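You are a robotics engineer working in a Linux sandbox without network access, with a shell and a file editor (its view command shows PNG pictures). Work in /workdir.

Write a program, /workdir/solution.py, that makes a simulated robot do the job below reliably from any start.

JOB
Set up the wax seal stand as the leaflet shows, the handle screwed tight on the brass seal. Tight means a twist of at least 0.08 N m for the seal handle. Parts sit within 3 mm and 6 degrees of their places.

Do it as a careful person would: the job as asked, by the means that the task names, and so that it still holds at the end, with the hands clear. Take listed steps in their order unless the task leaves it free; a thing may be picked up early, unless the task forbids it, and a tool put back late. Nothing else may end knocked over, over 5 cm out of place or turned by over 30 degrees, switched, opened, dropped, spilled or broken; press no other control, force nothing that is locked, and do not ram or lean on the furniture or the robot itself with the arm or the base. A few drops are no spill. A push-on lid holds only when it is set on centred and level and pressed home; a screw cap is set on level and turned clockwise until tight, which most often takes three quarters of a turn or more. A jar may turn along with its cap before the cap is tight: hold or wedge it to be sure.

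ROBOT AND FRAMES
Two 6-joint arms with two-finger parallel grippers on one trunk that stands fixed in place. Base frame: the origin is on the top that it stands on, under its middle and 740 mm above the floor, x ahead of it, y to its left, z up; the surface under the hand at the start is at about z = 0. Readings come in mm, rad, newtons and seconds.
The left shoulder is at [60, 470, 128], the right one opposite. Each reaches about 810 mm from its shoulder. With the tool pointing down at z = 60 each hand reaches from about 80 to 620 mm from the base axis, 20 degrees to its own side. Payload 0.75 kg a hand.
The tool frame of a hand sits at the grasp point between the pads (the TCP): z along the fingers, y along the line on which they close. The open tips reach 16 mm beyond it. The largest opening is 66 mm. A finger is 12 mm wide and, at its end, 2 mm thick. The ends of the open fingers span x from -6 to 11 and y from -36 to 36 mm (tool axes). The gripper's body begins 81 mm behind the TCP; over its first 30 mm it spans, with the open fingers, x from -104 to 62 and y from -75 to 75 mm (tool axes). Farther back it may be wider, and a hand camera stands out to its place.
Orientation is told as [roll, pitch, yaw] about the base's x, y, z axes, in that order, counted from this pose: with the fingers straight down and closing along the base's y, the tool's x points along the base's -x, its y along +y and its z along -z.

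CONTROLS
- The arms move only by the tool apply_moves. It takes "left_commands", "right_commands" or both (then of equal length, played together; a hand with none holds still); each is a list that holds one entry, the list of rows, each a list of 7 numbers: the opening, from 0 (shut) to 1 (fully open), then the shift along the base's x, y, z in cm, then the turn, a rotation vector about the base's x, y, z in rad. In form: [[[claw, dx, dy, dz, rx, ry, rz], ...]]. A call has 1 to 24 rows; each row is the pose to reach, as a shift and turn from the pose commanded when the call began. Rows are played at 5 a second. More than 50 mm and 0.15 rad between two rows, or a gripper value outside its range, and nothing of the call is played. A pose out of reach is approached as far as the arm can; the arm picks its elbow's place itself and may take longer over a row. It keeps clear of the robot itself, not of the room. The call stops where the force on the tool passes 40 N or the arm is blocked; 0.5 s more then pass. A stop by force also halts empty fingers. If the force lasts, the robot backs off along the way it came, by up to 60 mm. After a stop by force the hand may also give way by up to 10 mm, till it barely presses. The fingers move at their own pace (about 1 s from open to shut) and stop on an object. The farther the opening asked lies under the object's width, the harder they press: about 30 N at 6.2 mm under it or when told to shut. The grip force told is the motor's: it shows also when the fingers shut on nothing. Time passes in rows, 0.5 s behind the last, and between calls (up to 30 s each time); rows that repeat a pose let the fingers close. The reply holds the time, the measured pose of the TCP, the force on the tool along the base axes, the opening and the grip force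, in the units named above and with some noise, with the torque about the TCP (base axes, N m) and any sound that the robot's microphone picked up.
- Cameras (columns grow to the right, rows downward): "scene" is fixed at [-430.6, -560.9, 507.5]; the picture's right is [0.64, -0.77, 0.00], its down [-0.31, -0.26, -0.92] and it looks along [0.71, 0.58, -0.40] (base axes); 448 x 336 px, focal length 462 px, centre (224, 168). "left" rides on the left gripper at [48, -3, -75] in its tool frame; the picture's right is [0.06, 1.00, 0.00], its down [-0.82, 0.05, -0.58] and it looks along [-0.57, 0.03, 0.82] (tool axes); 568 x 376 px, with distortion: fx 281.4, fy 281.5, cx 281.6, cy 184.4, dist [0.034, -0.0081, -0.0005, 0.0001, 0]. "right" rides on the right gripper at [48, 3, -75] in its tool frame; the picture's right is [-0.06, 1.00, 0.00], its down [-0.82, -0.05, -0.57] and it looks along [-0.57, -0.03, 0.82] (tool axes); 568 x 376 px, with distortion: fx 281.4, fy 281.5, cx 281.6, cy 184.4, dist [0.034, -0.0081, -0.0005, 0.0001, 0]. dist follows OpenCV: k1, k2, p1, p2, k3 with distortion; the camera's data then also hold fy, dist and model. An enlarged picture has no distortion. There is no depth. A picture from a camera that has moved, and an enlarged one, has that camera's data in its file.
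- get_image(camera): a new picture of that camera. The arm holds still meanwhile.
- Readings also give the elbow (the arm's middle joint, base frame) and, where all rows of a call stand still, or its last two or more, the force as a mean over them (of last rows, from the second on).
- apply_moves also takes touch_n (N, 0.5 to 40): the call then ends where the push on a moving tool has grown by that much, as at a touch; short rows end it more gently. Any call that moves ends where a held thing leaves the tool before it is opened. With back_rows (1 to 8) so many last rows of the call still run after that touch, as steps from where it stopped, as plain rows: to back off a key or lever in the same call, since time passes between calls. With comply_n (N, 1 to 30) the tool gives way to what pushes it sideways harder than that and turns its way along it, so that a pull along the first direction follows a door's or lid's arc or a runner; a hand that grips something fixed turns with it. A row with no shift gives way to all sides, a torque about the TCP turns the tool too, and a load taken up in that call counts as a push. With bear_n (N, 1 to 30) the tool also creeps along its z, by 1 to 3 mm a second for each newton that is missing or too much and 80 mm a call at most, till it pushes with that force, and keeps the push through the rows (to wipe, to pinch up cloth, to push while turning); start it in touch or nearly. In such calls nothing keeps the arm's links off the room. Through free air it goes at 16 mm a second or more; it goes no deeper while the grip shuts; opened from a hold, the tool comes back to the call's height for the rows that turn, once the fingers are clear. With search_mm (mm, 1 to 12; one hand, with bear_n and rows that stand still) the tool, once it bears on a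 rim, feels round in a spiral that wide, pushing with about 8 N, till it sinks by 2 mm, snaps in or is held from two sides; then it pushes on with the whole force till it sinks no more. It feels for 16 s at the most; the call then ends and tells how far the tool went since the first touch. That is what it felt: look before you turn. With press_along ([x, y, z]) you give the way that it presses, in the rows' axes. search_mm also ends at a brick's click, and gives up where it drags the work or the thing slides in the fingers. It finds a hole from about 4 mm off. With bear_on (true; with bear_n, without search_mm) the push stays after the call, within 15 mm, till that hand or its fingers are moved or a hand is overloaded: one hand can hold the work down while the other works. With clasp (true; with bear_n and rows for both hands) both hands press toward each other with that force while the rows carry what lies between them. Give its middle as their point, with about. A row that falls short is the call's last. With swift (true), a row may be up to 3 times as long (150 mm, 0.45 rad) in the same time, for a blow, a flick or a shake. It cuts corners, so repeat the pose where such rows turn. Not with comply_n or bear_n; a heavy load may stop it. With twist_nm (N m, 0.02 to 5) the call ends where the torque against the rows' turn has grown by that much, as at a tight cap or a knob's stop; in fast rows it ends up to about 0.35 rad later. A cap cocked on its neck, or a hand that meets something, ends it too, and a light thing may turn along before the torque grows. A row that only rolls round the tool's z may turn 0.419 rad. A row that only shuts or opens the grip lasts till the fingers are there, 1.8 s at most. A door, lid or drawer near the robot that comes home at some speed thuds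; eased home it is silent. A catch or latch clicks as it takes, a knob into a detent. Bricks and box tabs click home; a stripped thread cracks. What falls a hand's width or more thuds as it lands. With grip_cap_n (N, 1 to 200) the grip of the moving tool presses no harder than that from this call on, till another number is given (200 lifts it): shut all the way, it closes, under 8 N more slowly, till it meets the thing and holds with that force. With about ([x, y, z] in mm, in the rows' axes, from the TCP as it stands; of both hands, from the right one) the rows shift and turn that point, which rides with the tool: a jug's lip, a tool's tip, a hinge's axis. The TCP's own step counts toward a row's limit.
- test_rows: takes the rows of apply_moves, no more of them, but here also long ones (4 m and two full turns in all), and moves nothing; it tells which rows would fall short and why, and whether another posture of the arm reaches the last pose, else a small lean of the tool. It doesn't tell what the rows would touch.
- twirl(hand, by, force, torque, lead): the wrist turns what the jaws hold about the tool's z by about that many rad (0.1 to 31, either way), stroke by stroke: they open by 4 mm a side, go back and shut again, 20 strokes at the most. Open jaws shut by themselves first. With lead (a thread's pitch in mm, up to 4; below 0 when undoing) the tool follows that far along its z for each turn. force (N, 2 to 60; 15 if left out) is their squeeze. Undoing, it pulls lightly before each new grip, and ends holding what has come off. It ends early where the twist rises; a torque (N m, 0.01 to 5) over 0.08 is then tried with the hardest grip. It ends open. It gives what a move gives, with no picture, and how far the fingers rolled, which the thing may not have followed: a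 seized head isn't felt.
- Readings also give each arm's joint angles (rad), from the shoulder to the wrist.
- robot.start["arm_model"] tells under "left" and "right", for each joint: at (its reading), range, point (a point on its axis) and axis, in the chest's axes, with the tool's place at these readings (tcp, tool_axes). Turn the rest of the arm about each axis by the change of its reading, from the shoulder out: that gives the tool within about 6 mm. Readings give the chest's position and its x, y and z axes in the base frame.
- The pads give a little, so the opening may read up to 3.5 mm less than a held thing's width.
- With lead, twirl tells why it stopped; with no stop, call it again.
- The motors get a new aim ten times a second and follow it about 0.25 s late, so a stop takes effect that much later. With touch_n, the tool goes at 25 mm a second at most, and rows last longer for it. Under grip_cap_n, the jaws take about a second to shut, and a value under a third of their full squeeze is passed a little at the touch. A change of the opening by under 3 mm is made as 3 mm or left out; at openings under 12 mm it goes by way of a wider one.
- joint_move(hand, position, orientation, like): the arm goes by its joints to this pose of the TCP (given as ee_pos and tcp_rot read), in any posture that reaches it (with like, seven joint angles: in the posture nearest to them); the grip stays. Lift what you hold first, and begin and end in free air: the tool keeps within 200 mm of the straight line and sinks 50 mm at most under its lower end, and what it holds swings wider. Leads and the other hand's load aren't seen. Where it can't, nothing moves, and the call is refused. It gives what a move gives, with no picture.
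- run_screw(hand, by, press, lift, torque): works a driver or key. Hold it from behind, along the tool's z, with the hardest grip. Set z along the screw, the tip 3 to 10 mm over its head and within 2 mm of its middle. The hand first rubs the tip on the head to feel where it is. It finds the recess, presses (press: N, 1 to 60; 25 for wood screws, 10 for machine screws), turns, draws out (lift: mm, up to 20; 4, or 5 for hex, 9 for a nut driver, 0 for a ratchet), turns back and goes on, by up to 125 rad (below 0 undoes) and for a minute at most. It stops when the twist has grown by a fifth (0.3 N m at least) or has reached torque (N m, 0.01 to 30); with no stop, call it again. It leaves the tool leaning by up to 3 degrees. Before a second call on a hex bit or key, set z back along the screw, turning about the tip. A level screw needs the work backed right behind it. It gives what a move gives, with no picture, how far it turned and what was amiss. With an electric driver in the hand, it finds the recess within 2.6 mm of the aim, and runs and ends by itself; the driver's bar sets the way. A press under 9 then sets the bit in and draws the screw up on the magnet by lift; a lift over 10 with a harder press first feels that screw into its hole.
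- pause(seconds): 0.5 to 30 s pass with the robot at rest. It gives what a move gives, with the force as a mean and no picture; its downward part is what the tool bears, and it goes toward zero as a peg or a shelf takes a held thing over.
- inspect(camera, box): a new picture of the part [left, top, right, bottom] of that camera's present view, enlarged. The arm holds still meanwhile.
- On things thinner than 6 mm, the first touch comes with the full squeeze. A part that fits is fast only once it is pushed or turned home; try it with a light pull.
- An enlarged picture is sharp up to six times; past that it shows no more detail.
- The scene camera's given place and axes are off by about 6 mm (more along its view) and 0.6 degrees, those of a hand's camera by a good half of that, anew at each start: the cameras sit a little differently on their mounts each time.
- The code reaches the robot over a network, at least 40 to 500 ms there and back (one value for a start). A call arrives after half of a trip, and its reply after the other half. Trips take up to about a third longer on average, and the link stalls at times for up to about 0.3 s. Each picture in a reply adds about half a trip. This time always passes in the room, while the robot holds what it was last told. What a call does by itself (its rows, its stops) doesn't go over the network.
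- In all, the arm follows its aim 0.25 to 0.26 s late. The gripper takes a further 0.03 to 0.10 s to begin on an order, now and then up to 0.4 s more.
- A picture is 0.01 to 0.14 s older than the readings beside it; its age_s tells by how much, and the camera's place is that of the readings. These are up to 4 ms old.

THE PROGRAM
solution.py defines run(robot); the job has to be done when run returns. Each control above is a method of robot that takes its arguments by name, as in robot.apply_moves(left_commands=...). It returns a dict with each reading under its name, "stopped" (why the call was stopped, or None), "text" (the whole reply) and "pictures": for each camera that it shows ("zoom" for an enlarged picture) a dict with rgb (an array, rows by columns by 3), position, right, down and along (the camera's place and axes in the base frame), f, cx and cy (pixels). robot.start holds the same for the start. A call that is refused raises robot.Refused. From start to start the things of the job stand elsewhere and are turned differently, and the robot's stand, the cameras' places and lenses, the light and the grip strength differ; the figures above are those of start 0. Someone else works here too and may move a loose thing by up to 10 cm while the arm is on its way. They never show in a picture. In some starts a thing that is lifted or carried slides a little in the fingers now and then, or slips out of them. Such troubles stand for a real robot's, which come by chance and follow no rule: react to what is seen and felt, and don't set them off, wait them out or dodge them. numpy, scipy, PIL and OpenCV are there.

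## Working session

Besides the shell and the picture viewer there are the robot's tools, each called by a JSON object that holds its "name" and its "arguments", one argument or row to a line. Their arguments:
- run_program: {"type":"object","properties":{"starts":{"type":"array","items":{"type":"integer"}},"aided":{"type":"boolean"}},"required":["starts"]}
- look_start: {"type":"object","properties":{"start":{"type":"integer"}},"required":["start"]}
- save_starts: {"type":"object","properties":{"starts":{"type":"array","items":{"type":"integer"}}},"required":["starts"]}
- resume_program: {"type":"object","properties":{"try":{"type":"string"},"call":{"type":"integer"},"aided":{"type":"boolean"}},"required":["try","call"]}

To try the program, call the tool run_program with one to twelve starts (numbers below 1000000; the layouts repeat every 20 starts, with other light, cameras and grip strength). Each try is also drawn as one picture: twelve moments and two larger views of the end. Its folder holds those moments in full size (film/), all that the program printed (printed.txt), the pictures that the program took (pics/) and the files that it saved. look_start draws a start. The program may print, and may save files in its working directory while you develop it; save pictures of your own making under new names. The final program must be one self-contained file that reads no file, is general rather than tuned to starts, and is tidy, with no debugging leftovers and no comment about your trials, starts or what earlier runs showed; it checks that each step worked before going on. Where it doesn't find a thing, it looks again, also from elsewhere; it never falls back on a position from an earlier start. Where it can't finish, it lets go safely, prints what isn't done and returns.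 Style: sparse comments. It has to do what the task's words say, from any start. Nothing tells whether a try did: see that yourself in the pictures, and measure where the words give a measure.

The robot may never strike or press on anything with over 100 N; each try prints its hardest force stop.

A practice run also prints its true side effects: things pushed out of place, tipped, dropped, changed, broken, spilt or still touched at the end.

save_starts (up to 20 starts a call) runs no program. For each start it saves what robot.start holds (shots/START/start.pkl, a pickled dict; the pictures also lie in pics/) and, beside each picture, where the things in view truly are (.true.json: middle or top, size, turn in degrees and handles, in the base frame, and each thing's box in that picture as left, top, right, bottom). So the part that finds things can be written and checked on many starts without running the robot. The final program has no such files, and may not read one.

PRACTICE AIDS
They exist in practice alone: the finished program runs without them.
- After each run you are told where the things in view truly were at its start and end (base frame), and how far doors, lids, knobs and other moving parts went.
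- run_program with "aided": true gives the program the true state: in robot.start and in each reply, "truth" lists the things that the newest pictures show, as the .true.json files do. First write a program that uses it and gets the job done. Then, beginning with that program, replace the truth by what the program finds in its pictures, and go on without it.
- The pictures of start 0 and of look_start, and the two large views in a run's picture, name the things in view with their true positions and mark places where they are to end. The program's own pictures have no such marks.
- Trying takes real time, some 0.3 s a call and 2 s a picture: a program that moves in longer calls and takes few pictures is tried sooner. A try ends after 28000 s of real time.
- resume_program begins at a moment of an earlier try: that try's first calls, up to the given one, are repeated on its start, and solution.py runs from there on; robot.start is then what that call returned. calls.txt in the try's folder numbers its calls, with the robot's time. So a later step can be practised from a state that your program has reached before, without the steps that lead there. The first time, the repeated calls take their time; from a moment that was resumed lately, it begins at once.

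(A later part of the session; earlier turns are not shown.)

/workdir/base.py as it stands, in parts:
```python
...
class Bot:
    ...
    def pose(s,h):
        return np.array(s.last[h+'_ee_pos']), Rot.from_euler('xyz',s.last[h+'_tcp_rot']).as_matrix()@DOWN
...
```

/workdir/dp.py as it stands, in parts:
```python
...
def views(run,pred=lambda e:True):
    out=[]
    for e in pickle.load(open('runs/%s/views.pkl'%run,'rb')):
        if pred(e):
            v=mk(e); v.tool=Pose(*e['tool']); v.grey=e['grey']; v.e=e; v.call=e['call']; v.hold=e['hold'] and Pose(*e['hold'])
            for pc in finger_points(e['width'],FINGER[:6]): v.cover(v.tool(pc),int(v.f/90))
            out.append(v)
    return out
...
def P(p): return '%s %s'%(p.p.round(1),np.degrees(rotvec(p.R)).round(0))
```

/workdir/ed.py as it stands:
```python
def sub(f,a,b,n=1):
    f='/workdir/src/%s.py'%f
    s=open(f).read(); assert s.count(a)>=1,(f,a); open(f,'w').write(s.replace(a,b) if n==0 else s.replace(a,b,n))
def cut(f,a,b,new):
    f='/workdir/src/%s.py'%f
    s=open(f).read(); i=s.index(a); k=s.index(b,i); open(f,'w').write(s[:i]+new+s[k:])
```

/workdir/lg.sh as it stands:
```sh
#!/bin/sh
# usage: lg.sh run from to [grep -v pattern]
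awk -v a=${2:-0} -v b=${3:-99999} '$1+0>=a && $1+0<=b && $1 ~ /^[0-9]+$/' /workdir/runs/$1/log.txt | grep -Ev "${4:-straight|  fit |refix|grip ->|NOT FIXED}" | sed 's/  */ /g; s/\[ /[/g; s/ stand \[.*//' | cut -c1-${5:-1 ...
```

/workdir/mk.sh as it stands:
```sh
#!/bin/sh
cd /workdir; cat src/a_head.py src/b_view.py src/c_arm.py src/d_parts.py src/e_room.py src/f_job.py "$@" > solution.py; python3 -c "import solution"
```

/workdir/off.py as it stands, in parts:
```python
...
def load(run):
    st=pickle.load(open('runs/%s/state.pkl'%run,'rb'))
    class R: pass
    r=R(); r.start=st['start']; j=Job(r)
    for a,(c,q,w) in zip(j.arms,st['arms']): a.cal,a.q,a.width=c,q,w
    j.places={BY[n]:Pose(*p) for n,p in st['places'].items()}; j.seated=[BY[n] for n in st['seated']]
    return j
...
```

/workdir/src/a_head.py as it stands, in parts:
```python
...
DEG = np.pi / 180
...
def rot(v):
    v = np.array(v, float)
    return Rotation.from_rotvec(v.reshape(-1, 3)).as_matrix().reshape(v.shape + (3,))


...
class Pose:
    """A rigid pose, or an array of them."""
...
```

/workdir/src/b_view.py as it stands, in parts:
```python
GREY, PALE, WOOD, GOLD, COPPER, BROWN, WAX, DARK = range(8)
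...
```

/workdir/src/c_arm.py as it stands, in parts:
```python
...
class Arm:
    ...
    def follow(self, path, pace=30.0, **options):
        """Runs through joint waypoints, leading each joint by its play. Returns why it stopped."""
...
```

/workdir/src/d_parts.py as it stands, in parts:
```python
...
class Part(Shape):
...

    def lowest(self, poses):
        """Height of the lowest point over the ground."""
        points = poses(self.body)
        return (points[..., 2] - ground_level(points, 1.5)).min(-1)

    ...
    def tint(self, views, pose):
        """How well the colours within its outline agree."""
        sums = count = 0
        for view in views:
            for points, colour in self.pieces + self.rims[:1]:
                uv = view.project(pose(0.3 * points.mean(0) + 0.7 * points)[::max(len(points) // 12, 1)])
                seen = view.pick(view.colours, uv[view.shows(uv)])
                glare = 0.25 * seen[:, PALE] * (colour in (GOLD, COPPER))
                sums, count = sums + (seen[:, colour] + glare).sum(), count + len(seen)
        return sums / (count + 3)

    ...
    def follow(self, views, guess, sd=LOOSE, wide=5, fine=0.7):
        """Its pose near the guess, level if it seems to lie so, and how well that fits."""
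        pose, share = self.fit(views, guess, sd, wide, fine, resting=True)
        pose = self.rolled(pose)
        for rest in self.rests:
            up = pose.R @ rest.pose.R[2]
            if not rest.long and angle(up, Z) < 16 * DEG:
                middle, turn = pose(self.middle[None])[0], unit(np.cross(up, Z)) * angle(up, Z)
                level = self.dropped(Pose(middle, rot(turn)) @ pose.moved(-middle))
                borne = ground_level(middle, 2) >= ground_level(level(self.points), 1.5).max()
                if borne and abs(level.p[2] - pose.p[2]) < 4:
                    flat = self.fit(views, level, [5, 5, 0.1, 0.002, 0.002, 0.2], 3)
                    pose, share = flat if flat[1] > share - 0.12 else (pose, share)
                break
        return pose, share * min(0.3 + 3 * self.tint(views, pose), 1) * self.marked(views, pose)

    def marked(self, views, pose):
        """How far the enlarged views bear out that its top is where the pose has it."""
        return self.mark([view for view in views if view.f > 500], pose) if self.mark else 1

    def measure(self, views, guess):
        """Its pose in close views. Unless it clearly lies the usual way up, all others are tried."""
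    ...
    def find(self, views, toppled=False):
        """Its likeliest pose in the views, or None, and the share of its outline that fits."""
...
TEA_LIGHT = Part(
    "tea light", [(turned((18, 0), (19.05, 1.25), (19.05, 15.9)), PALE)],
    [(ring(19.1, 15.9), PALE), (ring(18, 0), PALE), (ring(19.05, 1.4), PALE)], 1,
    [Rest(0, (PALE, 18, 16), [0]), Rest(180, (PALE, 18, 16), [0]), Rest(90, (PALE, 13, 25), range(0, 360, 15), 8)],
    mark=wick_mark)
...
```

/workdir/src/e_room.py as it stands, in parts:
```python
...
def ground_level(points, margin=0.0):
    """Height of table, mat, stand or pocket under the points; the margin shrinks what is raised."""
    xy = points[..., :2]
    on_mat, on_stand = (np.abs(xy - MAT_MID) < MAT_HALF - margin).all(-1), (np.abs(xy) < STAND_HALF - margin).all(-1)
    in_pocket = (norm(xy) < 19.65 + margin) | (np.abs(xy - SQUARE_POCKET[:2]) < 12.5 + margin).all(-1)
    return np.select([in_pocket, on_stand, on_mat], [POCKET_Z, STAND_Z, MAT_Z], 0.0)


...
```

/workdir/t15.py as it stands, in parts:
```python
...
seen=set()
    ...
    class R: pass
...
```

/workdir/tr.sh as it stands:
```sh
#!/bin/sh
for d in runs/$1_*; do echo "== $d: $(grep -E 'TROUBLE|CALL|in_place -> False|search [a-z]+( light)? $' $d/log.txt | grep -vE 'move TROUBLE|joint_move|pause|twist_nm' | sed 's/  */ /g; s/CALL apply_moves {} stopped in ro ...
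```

View /workdir/v/a.png

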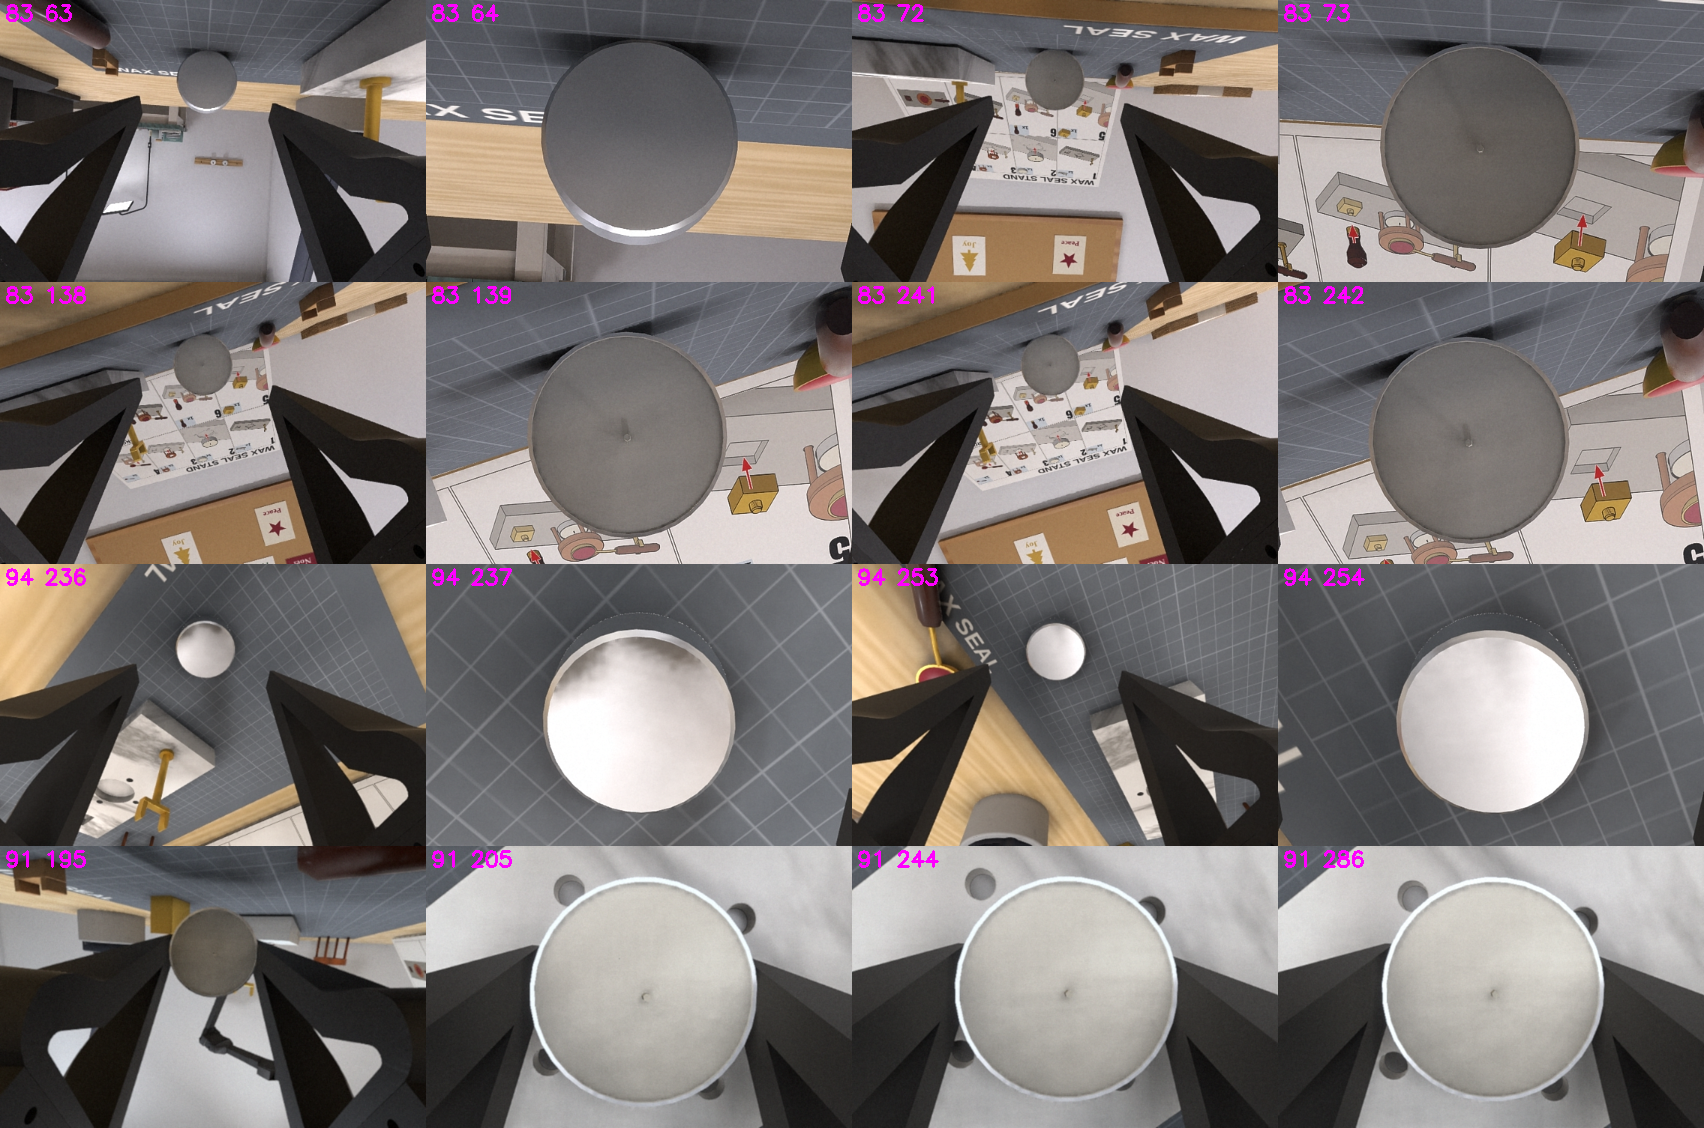

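```bash
cd /workdir; python3 - <<'E'
from ed import *
sub('d_parts','''                sums, count = sums + (seen[:, colour] + glare).sum(), count + len(seen)''','''                shade = 0.25 * seen[:, GREY] * (colour == PALE and abs(pose.R[2, 2]) < 0.5)
                sums, count = sums + (seen[:, colour] + glare + shade).sum(), count + len(seen)''')
sub('d_parts','''    def lowest(self, poses):
        """Height of the lowest point over the ground."""
        points = poses(self.body)
        return (points[..., 2] - ground_level(points, 1.5)).min(-1)''','''    def lowest(self, poses, margin=1.5):
        """Height of the lowest point over the ground."""
        points = poses(self.body)
        return (points[..., 2] - ground_level(points, margin)).min(-1)''')
sub('d_parts','''        return pose, share * min(0.3 + 3 * self.tint(views, pose), 1) * self.marked(views, pose)''','''        share *= np.interp(self.lowest(pose, 6), [-7, -4], [0.5, 1])
        return pose, share * min(0.3 + 3 * self.tint(views, pose), 1) * self.marked(views, pose)''')
E
cat > t16.py <<'E'
from dp import *
vs=views('030_start83')
g=Pose([-32.05,160,27.05],rot(np.array([-127.3,0,127.3])*DEG))
for c in (64,73,91,109,139,158,224,242):
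    w=[v for v in vs if v.call<=c][-3:]; w=[w[1],w[2]]+([w[0]] if w[1].e['fixed'] else [])
    p,s=TEA_LIGHT.measure(w,g); print(c,len(w),P(p),'%.2f'%s,p.R[:,2].round(2))
vs=views('030_start94')
for c in (183,198,228,233,243,261):
    w=[v for v in vs if v.call<=c][-1:]
    p,s=TEA_LIGHT.find(w); print(c,P(p),'%.2f'%s, '%.2f'%TEA_LIGHT.follow(w,Pose([-39.8,160,23],rot(X*np.pi)))[1])
E
python3 t16.py
```

```text
64 3 [-31.5 159.5  26.9] [-127.    0.  127.] 0.46 [-1.  0.  0.]
73 2 [-28.6 158.8  27.1] [ 123.    8. -123.] 0.43 [-0.99 -0.13  0.  ]
91 2 [-28.8 159.1  27.2] [ 123.    9. -123.] 0.40 [-0.99 -0.14  0.  ]
109 2 [-30.7 157.3  27.1] [ 125.    6. -125.] 0.41 [-1.   -0.09  0.  ]
139 2 [-30.4 157.9  27.1] [ 124.    7. -124.] 0.38 [-0.99 -0.11  0.  ]
158 2 [-39.6 151.3  27.1] [-115.   23.  115.] 0.29 [-0.92  0.39 -0.  ]
224 2 [-29.3 154.7  27.1] [-123.    8.  123.] 0.42 [-0.99  0.13  0.  ]
242 2 [-38.7 152.6  27.1] [-123.    9.  123.] 0.23 [-0.99  0.15  0.  ]
183 [-42.3 158.9   0.7] [-2.  6. -2.] 0.44 0.56
198 [-41.5 159.2   8. ] [-0.  0.  5.] 0.56 0.59
228 [-39.  161.    1.6] [ -0.   1. -10.] 0.44 0.58
233 [-41.6 159.3   8. ] [-0.  0. 14.] 0.58 0.60
243 [-37.8 159.4   0.1] [-1. -2.  2.] 0.42 0.55
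261 [-42.7 159.7   0.9] [-1.  7.  4.] 0.44 0.55
```

```bash
cd /workdir; ./mk.sh src/z_log.py
```

```text
(no output)
```

{"name": "run_program", "arguments": {
  "starts": [80,101,102,103,104,105,106,107,108,109,110,111]
}}

```text
start 80: the program ran to its end; ended at 718 s after 534 calls; force stops 0; side effects: none; picture: runs/031_start80/film.png
truly, at the start (base frame, mm): tea light middle [281.0, -31.0, 15.0], turned 124.0 degrees; wax stove middle [317.0, -195.0, 35.0], turned -108.0 degrees; melting spoon middle [261.0, 191.0, 11.0], turned 158.0 degrees; brass seal middle [103.0, -192.0, 21.0], turned 160.0 degrees; seal handle middle [158.0, -219.0, 20.0], turned 135.0 degrees; marble stand middle [195.0, -75.0, 47.0], turned -90.0 degrees; wax seal board middle [215.0, -75.0, 10.0], turned -90.0 degrees; wax seal stand leaflet middle [481.0, -130.0, 133.0], turned -92.0 degrees; jute twine middle [530.0, -505.0, 37.0], turned 90.0 degrees
truly, at the end (base frame, mm): tea light middle [195.0, -74.0, 30.0], turned 120.0 degrees; wax stove middle [195.0, -74.0, 50.0], turned -90.0 degrees; melting spoon middle [195.0, -31.0, 80.0], turned -90.0 degrees; brass seal middle [195.0, -143.0, 36.0], turned 88.0 degrees; seal handle middle [195.0, -143.0, 75.0], turned 168.0 degrees; envelope pack middle [520.0, 415.0, 10.0], turned -83.0 degrees; wax seal stand leaflet middle [481.0, -130.0, 133.0], turned -92.0 degrees; marble stand middle [195.0, -75.0, 47.0], turned -90.0 degrees; wax seal board middle [215.0, -75.0, 10.0], turned -90.0 degrees

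start 101: the program ran to its end; ended at 639 s after 486 calls; force stops 0; side effects: none; picture: runs/031_start101/film.png
truly, at the start (base frame, mm): tea light middle [334.0, 185.0, 15.0], turned -46.0 degrees; wax stove middle [357.0, 35.0, 35.0], turned -45.0 degrees; melting spoon middle [170.0, 222.0, 14.0], turned 7.0 degrees; brass seal middle [132.0, -231.0, 17.0], turned -123.0 degrees; seal handle middle [226.0, -133.0, 20.0], turned -179.0 degrees; wax seal stand leaflet middle [526.0, -28.0, 133.0], turned -89.0 degrees; marble stand middle [245.0, 25.0, 47.0], turned -90.0 degrees; wax seal board middle [265.0, 25.0, 10.0], turned -90.0 degrees; jute twine middle [580.0, -405.0, 37.0], turned 90.0 degrees
truly, at the end (base frame, mm): tea light middle [245.0, 25.0, 30.0], turned -85.0 degrees; wax stove middle [245.0, 25.0, 50.0], turned -90.0 degrees; melting spoon middle [245.0, 69.0, 80.0], turned -90.0 degrees; brass seal middle [245.0, -43.0, 36.0], turned 179.0 degrees; seal handle middle [245.0, -43.0, 75.0], turned 79.0 degrees; jute twine middle [580.0, -405.0, 37.0], turned 90.0 degrees; marble stand middle [245.0, 25.0, 47.0], turned -90.0 degrees; wax seal board middle [265.0, 25.0, 10.0], turned -90.0 degrees; wax seal stand leaflet middle [526.0, -28.0, 133.0], turned -89.0 degrees

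start 102: the program ran to its end; ended at 867 s after 521 calls; force stops 0; side effects: none; picture: runs/031_start102/film.png
truly, at the start (base frame, mm): tea light middle [306.0, 90.0, 15.0], turned 148.0 degrees; wax stove middle [301.0, -110.0, 35.0], turned 121.0 degrees; melting spoon middle [155.0, 246.0, 15.0], turned 25.0 degrees; brass seal middle [107.0, -220.0, 21.0], turned 28.0 degrees; seal handle middle [276.0, -205.0, 20.0], turned 94.0 degrees; wax seal stand leaflet middle [484.0, 8.0, 133.0], turned -94.0 degrees; marble stand middle [195.0, 25.0, 47.0], turned -90.0 degrees; wax seal board middle [215.0, 25.0, 10.0], turned -90.0 degrees; jute twine middle [530.0, -405.0, 37.0], turned 90.0 degrees
truly, at the end (base frame, mm): tea light middle [195.0, 24.0, 30.0], turned 97.0 degrees; wax stove middle [194.0, 25.0, 50.0], turned -180.0 degrees; melting spoon middle [195.0, 69.0, 80.0], turned -90.0 degrees; brass seal middle [195.0, -44.0, 36.0], turned -1.0 degrees; seal handle middle [195.0, -44.0, 75.0], turned 116.0 degrees; jute twine middle [530.0, -405.0, 37.0], turned 90.0 degrees; marble stand middle [195.0, 24.0, 47.0], turned -90.0 degrees; wax seal stand leaflet middle [484.0, 8.0, 133.0], turned -94.0 degrees; wax seal board middle [215.0, 25.0, 10.0], turned -90.0 degrees

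start 103: the program ran to its end; ended at 756 s after 475 calls; force stops 0; side effects: none; picture: runs/031_start103/film.png
truly, at the start (base frame, mm): tea light middle [290.0, 8.0, 15.0], turned -75.0 degrees; wax stove middle [281.0, -138.0, 35.0], turned 162.0 degrees; melting spoon middle [241.0, 254.0, 15.0], turned 14.0 degrees; brass seal middle [125.0, -185.0, 21.0], turned -173.0 degrees; seal handle middle [300.0, -233.0, 17.0], turned -90.0 degrees; wax seal stand leaflet middle [480.0, 91.0, 133.0], turned -86.0 degrees; marble stand middle [195.0, 25.0, 47.0], turned -90.0 degrees; wax seal board middle [215.0, 25.0, 10.0], turned -90.0 degrees; jute twine middle [530.0, -405.0, 37.0], turned 90.0 degrees
truly, at the end (base frame, mm): tea light middle [195.0, 25.0, 30.0], turned -76.0 degrees; wax stove middle [195.0, 25.0, 50.0], turned -180.0 degrees; melting spoon middle [195.0, 69.0, 80.0], turned -90.0 degrees; brass seal middle [195.0, -43.0, 36.0], turned 179.0 degrees; seal handle middle [195.0, -43.0, 75.0], turned -134.0 degrees; jute twine middle [530.0, -405.0, 37.0], turned 90.0 degrees; wax seal stand leaflet middle [480.0, 91.0, 133.0], turned -86.0 degrees; marble stand middle [195.0, 25.0, 47.0], turned -90.0 degrees

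start 104: the program ran to its end; ended at 613 s after 451 calls; force stops 0; side effects: none; picture: runs/031_start104/film.png
truly, at the start (base frame, mm): tea light middle [256.0, 159.0, 15.0], turned -71.0 degrees; wax stove middle [357.0, -197.0, 35.0], turned 124.0 degrees; melting spoon middle [140.0, 169.0, 12.0], turned -74.0 degrees; brass seal middle [151.0, -242.0, 21.0], turned 65.0 degrees; seal handle middle [161.0, -193.0, 19.0], turned -178.0 degrees; marble stand middle [245.0, -25.0, 47.0], turned -90.0 degrees; wax seal board middle [265.0, -25.0, 10.0], turned -90.0 degrees; wax seal stand leaflet middle [524.0, 43.0, 133.0], turned -87.0 degrees
truly, at the end (base frame, mm): tea light middle [245.0, -24.0, 30.0], turned -73.0 degrees; wax stove middle [245.0, -25.0, 50.0], turned 180.0 degrees; melting spoon middle [245.0, 19.0, 80.0], turned -91.0 degrees; brass seal middle [245.0, -93.0, 36.0], turned 88.0 degrees; seal handle middle [245.0, -93.0, 75.0], turned 123.0 degrees; jute twine middle [580.0, -455.0, 37.0], turned 90.0 degrees; envelope pack middle [570.0, 465.0, 10.0], turned -83.0 degrees; wax seal stand leaflet middle [524.0, 43.0, 133.0], turned -87.0 degrees; marble stand middle [245.0, -25.0, 47.0], turned -90.0 degrees; wax seal board middle [265.0, -25.0, 10.0], turned -90.0 degrees

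start 105: the program ran to its end; ended at 647 s after 489 calls; force stops 0; side effects: none; picture: runs/031_start105/film.png
truly, at the start (base frame, mm): tea light middle [327.0, 71.0, 15.0], turned 165.0 degrees; wax stove middle [359.0, -58.0, 35.0], turned 161.0 degrees; melting spoon middle [198.0, 142.0, 15.0], turned -180.0 degrees; brass seal middle [232.0, -211.0, 21.0], turned -25.0 degrees; seal handle middle [285.0, -343.0, 17.0], turned -84.0 degrees; wax seal stand leaflet middle [542.0, -165.0, 133.0], turned -97.0 degrees; marble stand middle [245.0, -75.0, 47.0], turned -90.0 degrees; wax seal board middle [265.0, -75.0, 10.0], turned -90.0 degrees; jute twine middle [580.0, -505.0, 37.0], turned 90.0 degrees
truly, at the end (base frame, mm): tea light middle [245.0, -75.0, 30.0], turned 157.0 degrees; wax stove middle [244.0, -75.0, 50.0], turned 180.0 degrees; melting spoon middle [244.0, -31.0, 80.0], turned -90.0 degrees; brass seal middle [245.0, -143.0, 36.0], turned -2.0 degrees; seal handle middle [245.0, -143.0, 75.0], turned 10.0 degrees; envelope pack middle [570.0, 415.0, 10.0], turned -83.0 degrees; jute twine middle [580.0, -505.0, 37.0], turned 90.0 degrees; wax seal stand leaflet middle [542.0, -165.0, 133.0], turned -97.0 degrees; marble stand middle [245.0, -75.0, 47.0], turned -90.0 degrees; wax seal board middle [265.0, -75.0, 10.0], turned -90.0 degrees

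start 106: the program ran to its end; ended at 3 s after 1 calls; force stops 1, the hardest at 40 N; side effects: none; picture: runs/031_start106/film.png
truly, at the start (base frame, mm): tea light middle [344.0, 138.0, 15.0], turned 166.0 degrees; wax stove middle [367.0, 25.0, 35.0], turned -9.0 degrees; melting spoon middle [265.0, 290.0, 11.0], turned 161.0 degrees; brass seal middle [152.0, 124.0, 21.0], turned 175.0 degrees; seal handle middle [176.0, -10.0, 20.0], turned 67.0 degrees; marble stand middle [245.0, 25.0, 47.0], turned -90.0 degrees; wax seal board middle [265.0, 25.0, 10.0], turned -90.0 degrees; wax seal stand leaflet middle [521.0, -5.0, 133.0], turned -92.0 degrees; envelope pack middle [570.0, 515.0, 10.0], turned -83.0 degrees
truly, at the end (base frame, mm): tea light middle [344.0, 138.0, 15.0], turned 166.0 degrees; wax stove middle [367.0, 25.0, 35.0], turned -9.0 degrees; melting spoon middle [265.0, 290.0, 11.0], turned 161.0 degrees; brass seal middle [152.0, 124.0, 21.0], turned 175.0 degrees; seal handle middle [176.0, -10.0, 20.0], turned 67.0 degrees; marble stand middle [245.0, 25.0, 47.0], turned -90.0 degrees; wax seal board middle [265.0, 25.0, 10.0], turned -90.0 degrees; wax seal stand leaflet middle [521.0, -5.0, 133.0], turned -92.0 degrees
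EXC Trouble('a move was stopped: stopped in row 11 (right hand): the force on the tool passed its limit at 40 N (the readings are from after the stop) (hand on the other arm); the commanded pose is now the measured one')
['the tea light is not in its place', 'the stove is not in its place', 'the spoon is not in its place', 'the seal is not in its place', 'the handle is not in its place', 'the handle is not screwed tight']

start 107: the program ran to its end; ended at 669 s after 476 calls; force stops 0; side effects: none; picture: runs/031_start107/film.png
truly, at the start (base frame, mm): tea light middle [265.0, 135.0, 15.0], turned 14.0 degrees; wax stove middle [310.0, 57.0, 35.0], turned 27.0 degrees; melting spoon middle [106.0, 125.0, 15.0], turned -86.0 degrees; brass seal middle [124.0, -55.0, 21.0], turned 166.0 degrees; seal handle middle [105.0, -250.0, 19.0], turned 7.0 degrees; wax seal stand leaflet middle [505.0, 73.0, 133.0], turned -91.0 degrees; marble stand middle [195.0, -25.0, 47.0], turned -90.0 degrees; wax seal board middle [215.0, -25.0, 10.0], turned -90.0 degrees; envelope pack middle [520.0, 465.0, 10.0], turned -83.0 degrees; jute twine middle [530.0, -455.0, 37.0], turned 90.0 degrees
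truly, at the end (base frame, mm): tea light middle [195.0, -25.0, 30.0], turned 12.0 degrees; wax stove middle [195.0, -25.0, 50.0], turned 0.0 degrees; melting spoon middle [195.0, 19.0, 80.0], turned -90.0 degrees; brass seal middle [195.0, -93.0, 36.0], turned 88.0 degrees; seal handle middle [195.0, -93.0, 75.0], turned 167.0 degrees; jute twine middle [530.0, -455.0, 37.0], turned 90.0 degrees; envelope pack middle [520.0, 465.0, 10.0], turned -83.0 degrees; wax seal stand leaflet middle [505.0, 73.0, 133.0], turned -91.0 degrees; marble stand middle [195.0, -25.0, 47.0], turned -90.0 degrees

start 108: the program ran to its end; ended at 633 s after 402 calls; force stops 0; side effects: none; picture: runs/031_start108/film.png
truly, at the start (base frame, mm): tea light middle [211.0, 230.0, 15.0], turned -34.0 degrees; wax stove middle [295.0, 29.0, 35.0], turned -71.0 degrees; melting spoon middle [121.0, 265.0, 14.0], turned -84.0 degrees; brass seal middle [124.0, -45.0, 21.0], turned 139.0 degrees; seal handle middle [130.0, -195.0, 20.0], turned -64.0 degrees; marble stand middle [195.0, 25.0, 47.0], turned -90.0 degrees; wax seal board middle [215.0, 25.0, 10.0], turned -90.0 degrees; wax seal stand leaflet middle [481.0, 107.0, 133.0], turned -82.0 degrees
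truly, at the end (base frame, mm): tea light middle [195.0, 25.0, 30.0], turned -40.0 degrees; wax stove middle [195.0, 26.0, 50.0], turned -90.0 degrees; melting spoon middle [195.0, 69.0, 80.0], turned -90.0 degrees; brass seal middle [195.0, -43.0, 36.0], turned 178.0 degrees; seal handle middle [195.0, -43.0, 75.0], turned 15.0 degrees; jute twine middle [530.0, -405.0, 37.0], turned 90.0 degrees; wax seal stand leaflet middle [481.0, 107.0, 133.0], turned -82.0 degrees; marble stand middle [195.0, 25.0, 47.0], turned -90.0 degrees; wax seal board middle [215.0, 25.0, 10.0], turned -90.0 degrees

start 109: the program ran to its end; ended at 719 s after 434 calls; force stops 0; side effects: none; picture: runs/031_start109/film.png
truly, at the start (base frame, mm): tea light middle [290.0, 191.0, 15.0], turned 78.0 degrees; wax stove middle [331.0, -54.0, 35.0], turned -1.0 degrees; melting spoon middle [170.0, 168.0, 15.0], turned -77.0 degrees; brass seal middle [192.0, -243.0, 21.0], turned 115.0 degrees; seal handle middle [263.0, -268.0, 20.0], turned 0.0 degrees; wax seal stand leaflet middle [499.0, 13.0, 133.0], turned -85.0 degrees; marble stand middle [195.0, -25.0, 47.0], turned -90.0 degrees; wax seal board middle [215.0, -25.0, 10.0], turned -90.0 degrees; jute twine middle [530.0, -455.0, 37.0], turned 90.0 degrees
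truly, at the end (base frame, mm): tea light middle [196.0, -25.0, 30.0], turned 73.0 degrees; wax stove middle [195.0, -25.0, 50.0], turned 0.0 degrees; melting spoon middle [195.0, 19.0, 80.0], turned -90.0 degrees; brass seal middle [195.0, -93.0, 36.0], turned 178.0 degrees; seal handle middle [195.0, -93.0, 75.0], turned 26.0 degrees; jute twine middle [530.0, -455.0, 37.0], turned 90.0 degrees

start 110: the program ran to its end; ended at 816 s after 577 calls; force stops 0; side effects: none; picture: runs/031_start110/film.png
truly, at the start (base frame, mm): tea light middle [233.0, 233.0, 15.0], turned -117.0 degrees; wax stove middle [299.0, -62.0, 35.0], turned 71.0 degrees; melting spoon middle [77.0, 245.0, 12.0], turned 38.0 degrees; brass seal middle [271.0, -232.0, 21.0], turned -155.0 degrees; seal handle middle [96.0, -65.0, 18.0], turned 66.0 degrees; wax seal stand leaflet middle [469.0, 151.0, 133.0], turned -93.0 degrees; marble stand middle [195.0, 25.0, 47.0], turned -90.0 degrees; wax seal board middle [215.0, 25.0, 10.0], turned -90.0 degrees; jute twine middle [530.0, -405.0, 37.0], turned 90.0 degrees
truly, at the end (base frame, mm): tea light middle [195.0, 25.0, 30.0], turned -155.0 degrees; wax stove middle [195.0, 24.0, 50.0], turned 90.0 degrees; melting spoon middle [196.0, 68.0, 80.0], turned -90.0 degrees; brass seal middle [195.0, -43.0, 36.0], turned 178.0 degrees; seal handle middle [195.0, -43.0, 75.0], turned -84.0 degrees; jute twine middle [530.0, -405.0, 37.0], turned 90.0 degrees; wax seal stand leaflet middle [469.0, 151.0, 133.0], turned -93.0 degrees; marble stand middle [195.0, 25.0, 47.0], turned -90.0 degrees; wax seal board middle [215.0, 25.0, 10.0], turned -90.0 degrees

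start 111: the program ran to its end; ended at 699 s after 510 calls; force stops 0; side effects: none; picture: runs/031_start111/film.png
truly, at the start (base frame, mm): tea light middle [369.0, -92.0, 15.0], turned -30.0 degrees; wax stove middle [341.0, -221.0, 35.0], turned -157.0 degrees; melting spoon middle [357.0, 219.0, 11.0], turned 5.0 degrees; brass seal middle [162.0, 113.0, 21.0], turned -104.0 degrees; seal handle middle [238.0, -200.0, 20.0], turned -27.0 degrees; marble stand middle [245.0, -25.0, 47.0], turned -90.0 degrees; wax seal board middle [265.0, -25.0, 10.0], turned -90.0 degrees; wax seal stand leaflet middle [545.0, -77.0, 133.0], turned -91.0 degrees
truly, at the end (base frame, mm): tea light middle [245.0, -25.0, 30.0], turned -25.0 degrees; wax stove middle [245.0, -25.0, 50.0], turned -90.0 degrees; melting spoon middle [245.0, 19.0, 80.0], turned -90.0 degrees; brass seal middle [245.0, -93.0, 36.0], turned -92.0 degrees; seal handle middle [245.0, -93.0, 75.0], turned 147.0 degrees; jute twine middle [580.0, -455.0, 37.0], turned 90.0 degrees; wax seal stand leaflet middle [545.0, -77.0, 133.0], turned -91.0 degrees; marble stand middle [245.0, -25.0, 47.0], turned -90.0 degrees; wax seal board middle [265.0, -25.0, 10.0], turned -90.0 degrees
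```

```bash
cd /workdir; ./tr.sh 031; cat runs/031_start106/log.txt | cut -c1-300 | head -8; python3 - <<'E'
import pickle,glob,numpy as np
np.set_printoptions(suppress=True,linewidth=200,precision=2)
seen=set()
for d in sorted(glob.glob('runs/0[23]*/state.pkl'),key=lambda d:int(d.split('start')[1].split('/')[0])%20):
    s=int(d.split('start')[1].split('/')[0])
    if s in seen: continue
    seen.add(s); st=pickle.load(open(d,'rb'))['start']
    print(s%20,s,np.round(st['left_ee_pos']),np.round(st['left_tcp_rot'],1),np.round(st['right_ee_pos']),np.round(st['right_tcp_rot'],1))
E
```

```text
== runs/031_start101: 
== runs/031_start102:  33 search tea light | 179 (left hand): the held thing left the tool; the commanded pose is now t| 179 seat TROUBLE a move was stopped: stopped in row 6 (left hand): the hel| 185 search spoon |
== runs/031_start103: 
== runs/031_start104: 
== runs/031_start105:  156 in_place -> False spoon miss [ 0.52 0.45 1.1 -0.01 -7.79 0.14]|
== runs/031_start106:  1 (right hand): the force on the tool passed its limit at 40 N (the readin| 1 survey TROUBLE a move was stopped: stopped in row 11 (right hand): the f|
== runs/031_start107: 
== runs/031_start108: 
== runs/031_start109:  33 search tea light |
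== runs/031_start110:  288 (right hand): the held thing left the tool; the commanded pose is now | 288 set_down TROUBLE a move was stopped: stopped in row 5 (right hand): th| 305 search handle |
== runs/031_start111: 
== runs/031_start80:  184 in_place -> False spoon miss [ 0.35 -0.49 1.05 -0.08 -10.1 0.33]|
   0  survey 
   1   CALL apply_moves {} stopped in row 11 (right hand): the force on the tool passed its limit at 40 N (the readings are from after the stop) (hand on the other arm); the commanded pose is now the measured one | stops so far: 1, the hardest at 40 N stopped in row 11 (right hand): the force on the
   1   survey TROUBLE a move was stopped: stopped in row 11 (right hand): the force on the tool passed its limit at 40 N (the readings are from after the stop) (hand on the other arm); the commanded pose is now the measured one
Traceback (most recent call last):
  File "solution.py", line 1755, in run
    try: job.survey(); BEFORE(job); job.work()
         ~~~~~~~~~~^^
  File "solution.py", line 1678, in g
0 60 [290.   2. 225.] [ 0.  0. -0.] [ 352. -378.  291.] [-0.  0.  0.]
0 0 [352.  40. 224.] [ 0.  0. -0.] [ 280. -311.  350.] [-0.  0.  0.]
0 80 [290.  10. 225.] [ 0.  0. -0.] [ 291. -344.  301.] [-0.  0.  0.]
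1 1 [354. 223. 226.] [ 0.  0. -0.] [ 325. -141.  226.] [-0.  0.  0.]
1 61 [326. 139. 226.] [ 0.  0. -0.] [ 339. -104.  225.] [-0.  0.  0.]
1 101 [319. 154. 226.] [ 0.  0. -0.] [ 337. -108.  225.] [-0.  0.  0.]
2 42 [332. 125. 226.] [ 0.  0. -0.] [ 321. -152.  277.] [-0.  0.  0.]
2 102 [336. 113. 225.] [0. 0. 0.] [ 306. -178.  286.] [-0.  0.  0.]
2 2 [347.  70. 224.] [ 0.  0. -0.] [ 362. -211.  226.] [-0.  0.  0.]
2 62 [337. 110. 225.] [ 0.  0. -0.] [ 340. -244.  255.] [-0.  0.  0.]
3 3 [341.  96. 264.] [0. 0. 0.] [ 331. -257.  289.] [-0.  0.  0.]
3 63 [347.  74. 225.] [0. 0. 0.] [ 366. -202.  226.] [-0.  0.  0.]
3 103 [347.  72. 225.] [0. 0. 0.] [ 355. -222.  227.] [-0.  0.  0.]
3 83 [346.  74. 225.] [0. 0. 0.] [ 280. -218.  323.] [-0.  0.  0.]
4 4 [290.  21. 224.] [0. 0. 0.] [ 357. -284.  268.] [-0.  0.  0.]
4 64 [288.  37. 263.] [0. 0. 0.] [ 341. -299.  278.] [-0.  0.  0.]
4 104 [283.  66. 268.] [0. 0. 0.] [ 285. -211.  297.] [-0.  0.  0.]
5 5 [350.  54. 224.] [ 0.  0. -0.] [ 404. -341.  251.] [-0.  0.  0.]
5 65 [348.  68. 224.] [ 0.  0. -0.] [ 343. -240.  262.] [-0.  0.  0.]
5 105 [289.  22. 224.] [0. 0. 0.] [ 384. -252.  226.] [-0.  0.  0.]
6 46 [270. 230. 308.] [ 0.  0. -0.] [352. -39. 224.] [-0.  0.  0.]
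6 106 [430. 382. 226.] [0. 0. 0.] [290.  -9. 224.] [-0.  0.  0.]
7 67 [323. 146. 226.] [ 0.  0. -0.] [ 330. -129.  249.] [-0.  0.  0.]
7 107 [326. 139. 226.] [0. 0. 0.] [ 335. -116.  225.] [-0.  0.  0.]
7 7 [324. 143. 226.] [0. 0. 0.] [ 328. -134.  252.] [-0.  0.  0.]
8 8 [273. 226. 308.] [ 0.  0. -0.] [353. -36. 224.] [-0.  0.  0.]
8 108 [270. 230. 330.] [0. 0. 0.] [290.  -8. 224.] [-0.  0.  0.]
8 68 [403. 306. 227.] [0. 0. 0.] [288. -36. 225.] [-0.  0.  0.]
9 9 [281.  74. 279.] [0. 0. 0.] [ 349. -230.  226.] [-0.  0.  0.]
9 49 [344.  84. 226.] [0. 0. 0.] [ 311. -170.  254.] [-0.  0.  0.]
9 109 [339. 104. 266.] [0. 0. 0.] [ 344. -237.  263.] [-0.  0.  0.]
10 110 [323. 146. 226.] [0. 0. 0.] [347. -69. 225.] [-0.  0.  0.]
10 50 [346. 236. 227.] [ 0.  0. -0.] [345. -78. 224.] [-0.  0.  0.]
11 91 [345.  82. 225.] [0. 0. 0.] [ 289. -205.  282.] [-0.  0.  0.]
11 111 [337. 111. 226.] [0. 0. 0.] [ 294. -199.  312.] [-0.  0.  0.]
11 51 [338. 106. 226.] [0. 0. 0.] [ 302. -185.  270.] [-0.  0.  0.]
12 52 [270. 108. 284.] [0. 0. 0.] [ 355. -221.  226.] [-0.  0.  0.]
12 72 [322. 148. 260.] [0. 0. 0.] [ 363. -207.  226.] [-0.  0.  0.]
13 13 [329. 133. 276.] [0. 0. 0.] [ 306. -178.  264.] [-0.  0.  0.]
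13 53 [341.  97. 225.] [ 0.  0. -0.] [ 380. -232.  226.] [-0.  0.  0.]
14 94 [342.  94. 264.] [0. 0. 0.] [ 324. -142.  225.] [-0.  0.  0.]
14 54 [338. 107. 225.] [ 0.  0. -0.] [ 323. -148.  279.] [-0.  0.  0.]
15 55 [334. 119. 226.] [0. 0. 0.] [ 366. -203.  226.] [-0.  0.  0.]
15 75 [345.  82. 225.] [0. 0. 0.] [ 302. -186.  303.] [-0.  0.  0.]
16 56 [346.  78. 225.] [ 0.  0. -0.] [ 366. -203.  226.] [-0.  0.  0.]
16 16 [326. 139. 226.] [0. 0. 0.] [ 315. -164.  258.] [-0.  0.  0.]
17 57 [352.  47. 224.] [0. 0. 0.] [ 383. -247.  226.] [-0.  0.  0.]
17 77 [285.  55. 265.] [0. 0. 0.] [ 309. -174.  256.] [-0.  0.  0.]
18 58 [290.   2. 224.] [0. 0. 0.] [ 301. -290.  305.] [-0.  0.  0.]
19 79 [347.  71. 225.] [0. 0. 0.] [ 298. -191.  262.] [-0.  0.  0.]
```

View /workdir/runs/031_start106/film.png

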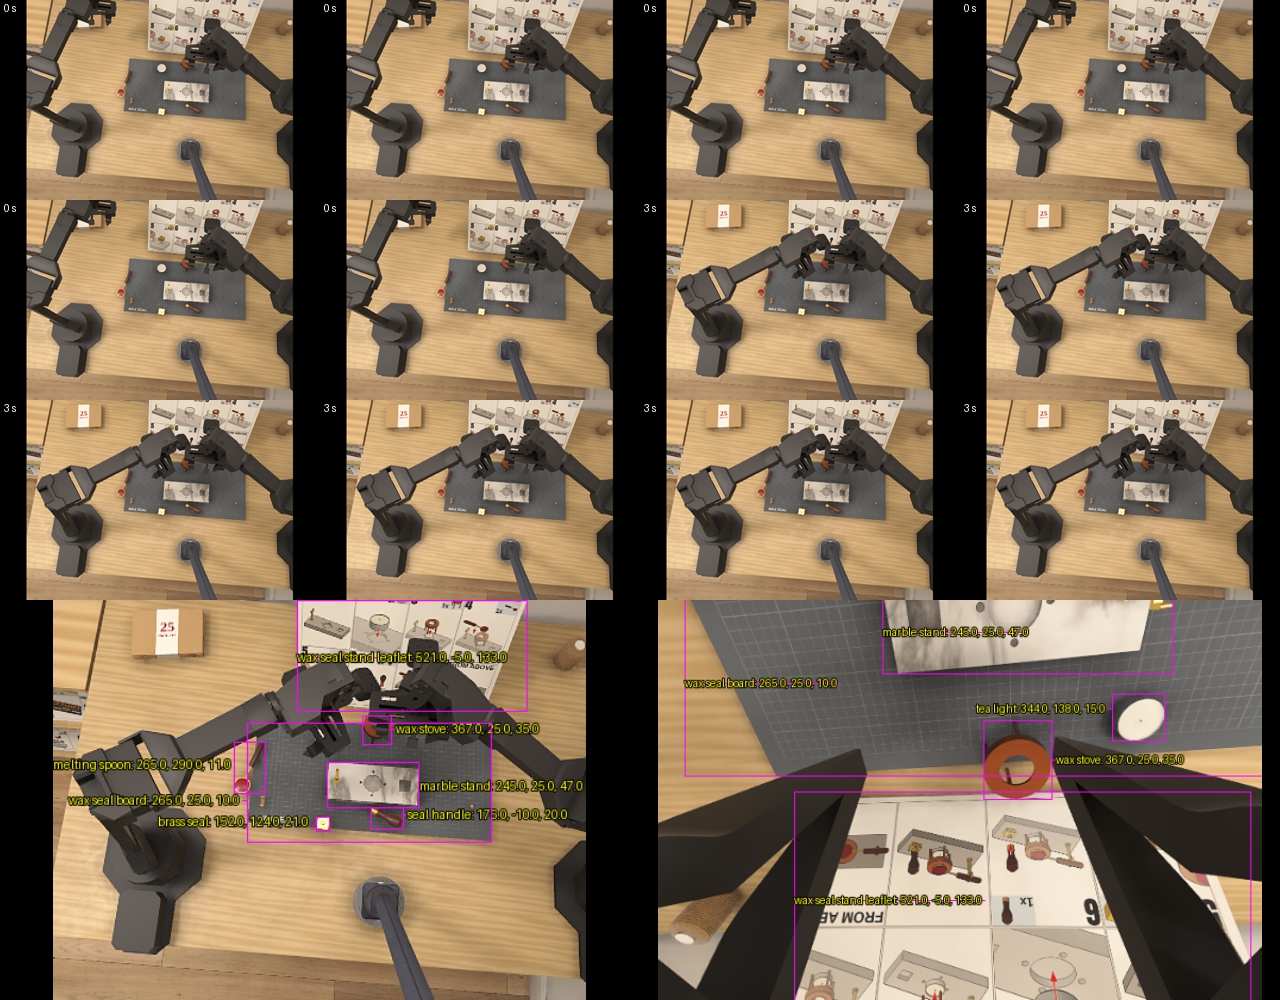

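```bash
cd /workdir; for d in runs/027_* runs/031_*; do echo -n "${d:9}: "; grep -B3 'in_place -> .* spoon' $d/log.txt | grep -v '^--' | sed 's/  */ /g; s/\[ /[/g' | awk '/fit spoon/{s=s" "$(NF-2)"("$NF")"} /in_place/{printf "%s %s |", s, $4; s=""} END{print ""}'; done
```

```text
start60:  -0.12(0.86) True | -0.14(0.78) True | 0.8(0.77) True |
start61:  -0.12(0.85) True | -0.27(0.80) True |
start62:  -0.49(0.80) True | -0.58(0.79) True |
start63:  -0.32(0.87) True | -0.54(0.79) True |
start64:  -0.1(0.87) True | -0.11(0.77) True |
start65:  -0.17(0.85) True | -0.37(0.79) True | -0.35(0.80) True |
start67:  -0.24(0.85) True | -0.37(0.79) True |
start68:  -0.33(0.76) -0.54(0.80) True | -0.35(0.75) True |
start72:  -0.17(0.87) True | -0.4(0.81) True |
start75:  -0.07(0.84) True | -0.2(0.79) True |
start77:  -0.48(0.73) -1.01(0.76) True | -0.8(0.71) True |
start79:  -0.37(0.84) True | 0.1(0.80) True |
start101:  0.03(0.87) True | 0.1(0.81) True |
start102:  -0.44(0.87) True | -0.22(0.73) True |
start103:  -0.06(0.84) True | -0.06(0.77) True |
start104:  -0.12(0.88) True | -0.27(0.81) True |
start105:  -0.(0.72) -0.83(0.73) -0.(0.73) False | 0.11(0.85) True | 0.34(0.76) True |
start106: 
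start107:  0.05(0.87) True | 0.(0.74) True |
start108:  0.02(0.89) True | 0.05(0.75) True |
start109:  -0.2(0.85) True | -0.3(0.82) True |
start110:  -0.27(0.75) -0.83(0.76) -1.61(0.83) True | -0.31(0.71) -0.96(0.80) True | -0.61(0.73) True |
start111:  -0.04(0.82) True | -0.04(0.78) True |
start80:  0.1(0.68) -1.08(0.67) -1.16(0.68) False | 0.07(0.86) True | 0.16(0.77) True |
```

```bash
cd /workdir; for d in runs/027_start{68,77} runs/031_start{110,80,105}; do echo "${d:9}: "; grep -B9 'in_place -> .* spoon' $d/log.txt | grep -E 'fit spoon|in_place' | sed 's/  */ /g; s/\[ /[/g' | cut -c1-90 | tail -14; done; ./lg.sh 031_start80 150 185 'find |refix' 150
```

```text
start68: 
 148 fit spoon moved [0.03 -0.03 0.92 -0.01 1.02 -0. ] 0.70
 154 fit spoon moved [0.51 0.17 0.22 -0.18 -0.33 0.51] 0.76
 158 fit spoon moved [0.5 0.19 0.69 0.04 -0.54 0.49] 0.80
 158 in_place -> True spoon miss [0.5 0.19 0.69 0.04 -0.54 0.49]
 420 fit spoon moved [0.15 0.25 0.97 -0.22 -0.35 -0.03] 0.75
 420 in_place -> True spoon miss [0.15 0.25 0.97 -0.22 -0.35 -0.03]
start77: 
 206 fit spoon moved [-0.35 -0.05 0.03 -0.2 -0.28 -0.35] 0.74
 210 fit spoon moved [-0.33 0.36 0.83 0.06 -0.48 -0.36] 0.73
 214 fit spoon moved [-0.37 0.36 0.84 0.05 -1.01 -0.37] 0.76
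 214 in_place -> True spoon miss [-0.37 0.36 0.84 0.05 -1.01 -0.37]
 475 fit spoon moved [-0.15 0.46 1.02 -0.29 -0.41 -0.8 ] 0.71
 475 in_place -> True spoon miss [-0.15 0.46 1.02 -0.29 -0.41 -0.8 ]
start110: 
 145 fit spoon moved [-0.03 -0.49 0.55 -0.2 -0.27 0.05] 0.75
 149 fit spoon moved [-0.08 -0.37 0.94 -0.27 -0.83 0.01] 0.76
 153 fit spoon moved [-0.05 -0.39 0.91 -0.22 -1.61 0.06] 0.83
 153 in_place -> True spoon miss [-0.05 -0.39 0.91 -0.22 -1.61 0.06]
 296 fit spoon moved [-0.24 -0.16 0.82 -0.29 -0.31 -0.21] 0.71
 300 fit spoon moved [0.18 -0.39 0.3 0.26 -0.96 0.27] 0.80
 300 in_place -> True spoon miss [0.18 -0.39 0.3 0.26 -0.96 0.27]
 562 fit spoon moved [-0.24 -0.52 1.24 -0.47 -0.61 -0.45] 0.73
 562 in_place -> True spoon miss [-0.24 -0.52 1.24 -0.47 -0.61 -0.45]
start80: 
 173 fit spoon moved [0.22 -0.32 0.32 -0.45 -0.07 0.2 ] 0.71
 177 fit spoon moved [0.13 -0.41 0.52 0.17 -0.49 0.1 ] 0.68
 180 fit spoon moved [0.09 -0.46 0.59 0.15 -1.08 0.07] 0.67
 184 fit spoon moved [0.14 -0.48 0.59 0.18 -1.16 0.16] 0.68
 184 in_place -> False spoon miss [0.35 -0.49 1.05 -0.08 -10.1 0.33]
 229 fit spoon moved [0.04 -0.03 -0.01 0. -0.06 0.04] 0.76
 235 fit spoon moved [0.31 0.1 -0.21 -0.04 0.07 0.02] 0.86
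 235 in_place -> True spoon miss [0.31 0.1 -0.21 -0.04 0.07 0.02]
 520 fit spoon moved [0.38 0.61 0.3 0.32 0.16 0.06] 0.77
 520 in_place -> True spoon miss [0.38 0.61 0.3 0.32 0.16 0.06]
start105: 
 145 fit spoon moved [0.33 0.13 0.11 -0.32 -0.22 0.04] 0.72
 149 fit spoon moved [0.34 0.41 0.84 0.12 -0.48 -0. ] 0.72
 152 fit spoon moved [0.25 0.45 1. -0. -0.83 -0.09] 0.73
 156 fit spoon moved [0.34 0.44 0.88 0.09 -1.17 -0. ] 0.73
 156 in_place -> False spoon miss [0.52 0.45 1.1 -0.01 -7.79 0.14]
 190 fit spoon moved [0.04 -0.08 0.03 -0.01 0.01 0.06] 0.76
 196 fit spoon moved [-0.78 -0.09 0.25 0.03 0.11 0.14] 0.85
 196 in_place -> True spoon miss [-0.78 -0.09 0.25 0.03 0.11 0.14]
 475 fit spoon moved [-0.06 -0.34 0.27 0.2 0.34 0.03] 0.76
 475 in_place -> True spoon miss [-0.06 -0.34 0.27 0.2 0.34 0.03]
 150 grip -> 0 11.7
 151 straight -> err [-0.17 -1.92 -0.5 ] F [1.1 -1.1 -9. ] 
 153 fit spoon moved [-0.64 -0.41 -0.52 -0.53 -0.37 0.42] 0.73
 153 check_hold -> spoon part [23.78 279.23 26.29] [-0.2 -0.5 -21.9]
 153 seat left 
 158 fit spoon moved [0.03 0.05 0.17 -0.01 0.2 -0.06] 0.73
 158 check_hold -> spoon part [0.69 -1.61 109.09] [0.6 -0.4 90.1]
 159 straight -> err [0. 0.23 -0.1 ] F [6.2 -23.7 2.1] 
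 160 straight -> err [0.38 0.75 2.21] F [1.1 -3.5 5.3] 
 162 fit spoon moved [0.05 -0.01 0.14 -0. 0.13 0.04] 0.75
 162 check_hold -> spoon part [0.63 0.82 102.35] [-0. -0.1 90. ]
 163 straight -> err [-0.71 -0.7 -0.24] F [1.4 -3.3 6.6] 
 164 straight -> err [-0.56 0.22 -1.82] F [2.7 -9.8 4.2] 
 165 straight -> err [0.67 1.95 -2.18] F [1. -2.6 5.4] 
 167 fit spoon moved [0. -0.02 0.11 -0. 0.11 0.04] 0.65
 167 check_hold -> spoon part [0.35 3.19 86.77] [0.4 -0.4 89.9]
 168 straight -> err [-0.14 0.58 2.18] F [-1.4 6.6 4. ] 
 168 let_go left
 169 grip -> 21.5 21.8
 170 straight -> err [1.81 -0.51 0.25] F [-0.6 -0.6 -7.6] 
 171 straight -> err [2.98 -0.57 -0.55] F [-0.1 -1.5 -8.7] 
 173 fit spoon moved [0.22 -0.32 0.32 -0.45 -0.07 0.2 ] 0.71
 177 fit spoon moved [0.13 -0.41 0.52 0.17 -0.49 0.1 ] 0.68
 180 fit spoon moved [0.09 -0.46 0.59 0.15 -1.08 0.07] 0.67
 184 fit spoon moved [0.14 -0.48 0.59 0.18 -1.16 0.16] 0.68
 184 in_place -> False spoon miss [0.35 -0.49 1.05 -0.08 -10.1 0.33]
 184 move spoon
 184 reach_for spoon
 184 plan -> spoon left grasp [-1.62 52.74 93.09] [121.6 122.3 10.7] lean 10 goal [0. 0. 82.3] [0. 0. 90.] True
 185 grip -> 66.0 65.9
```

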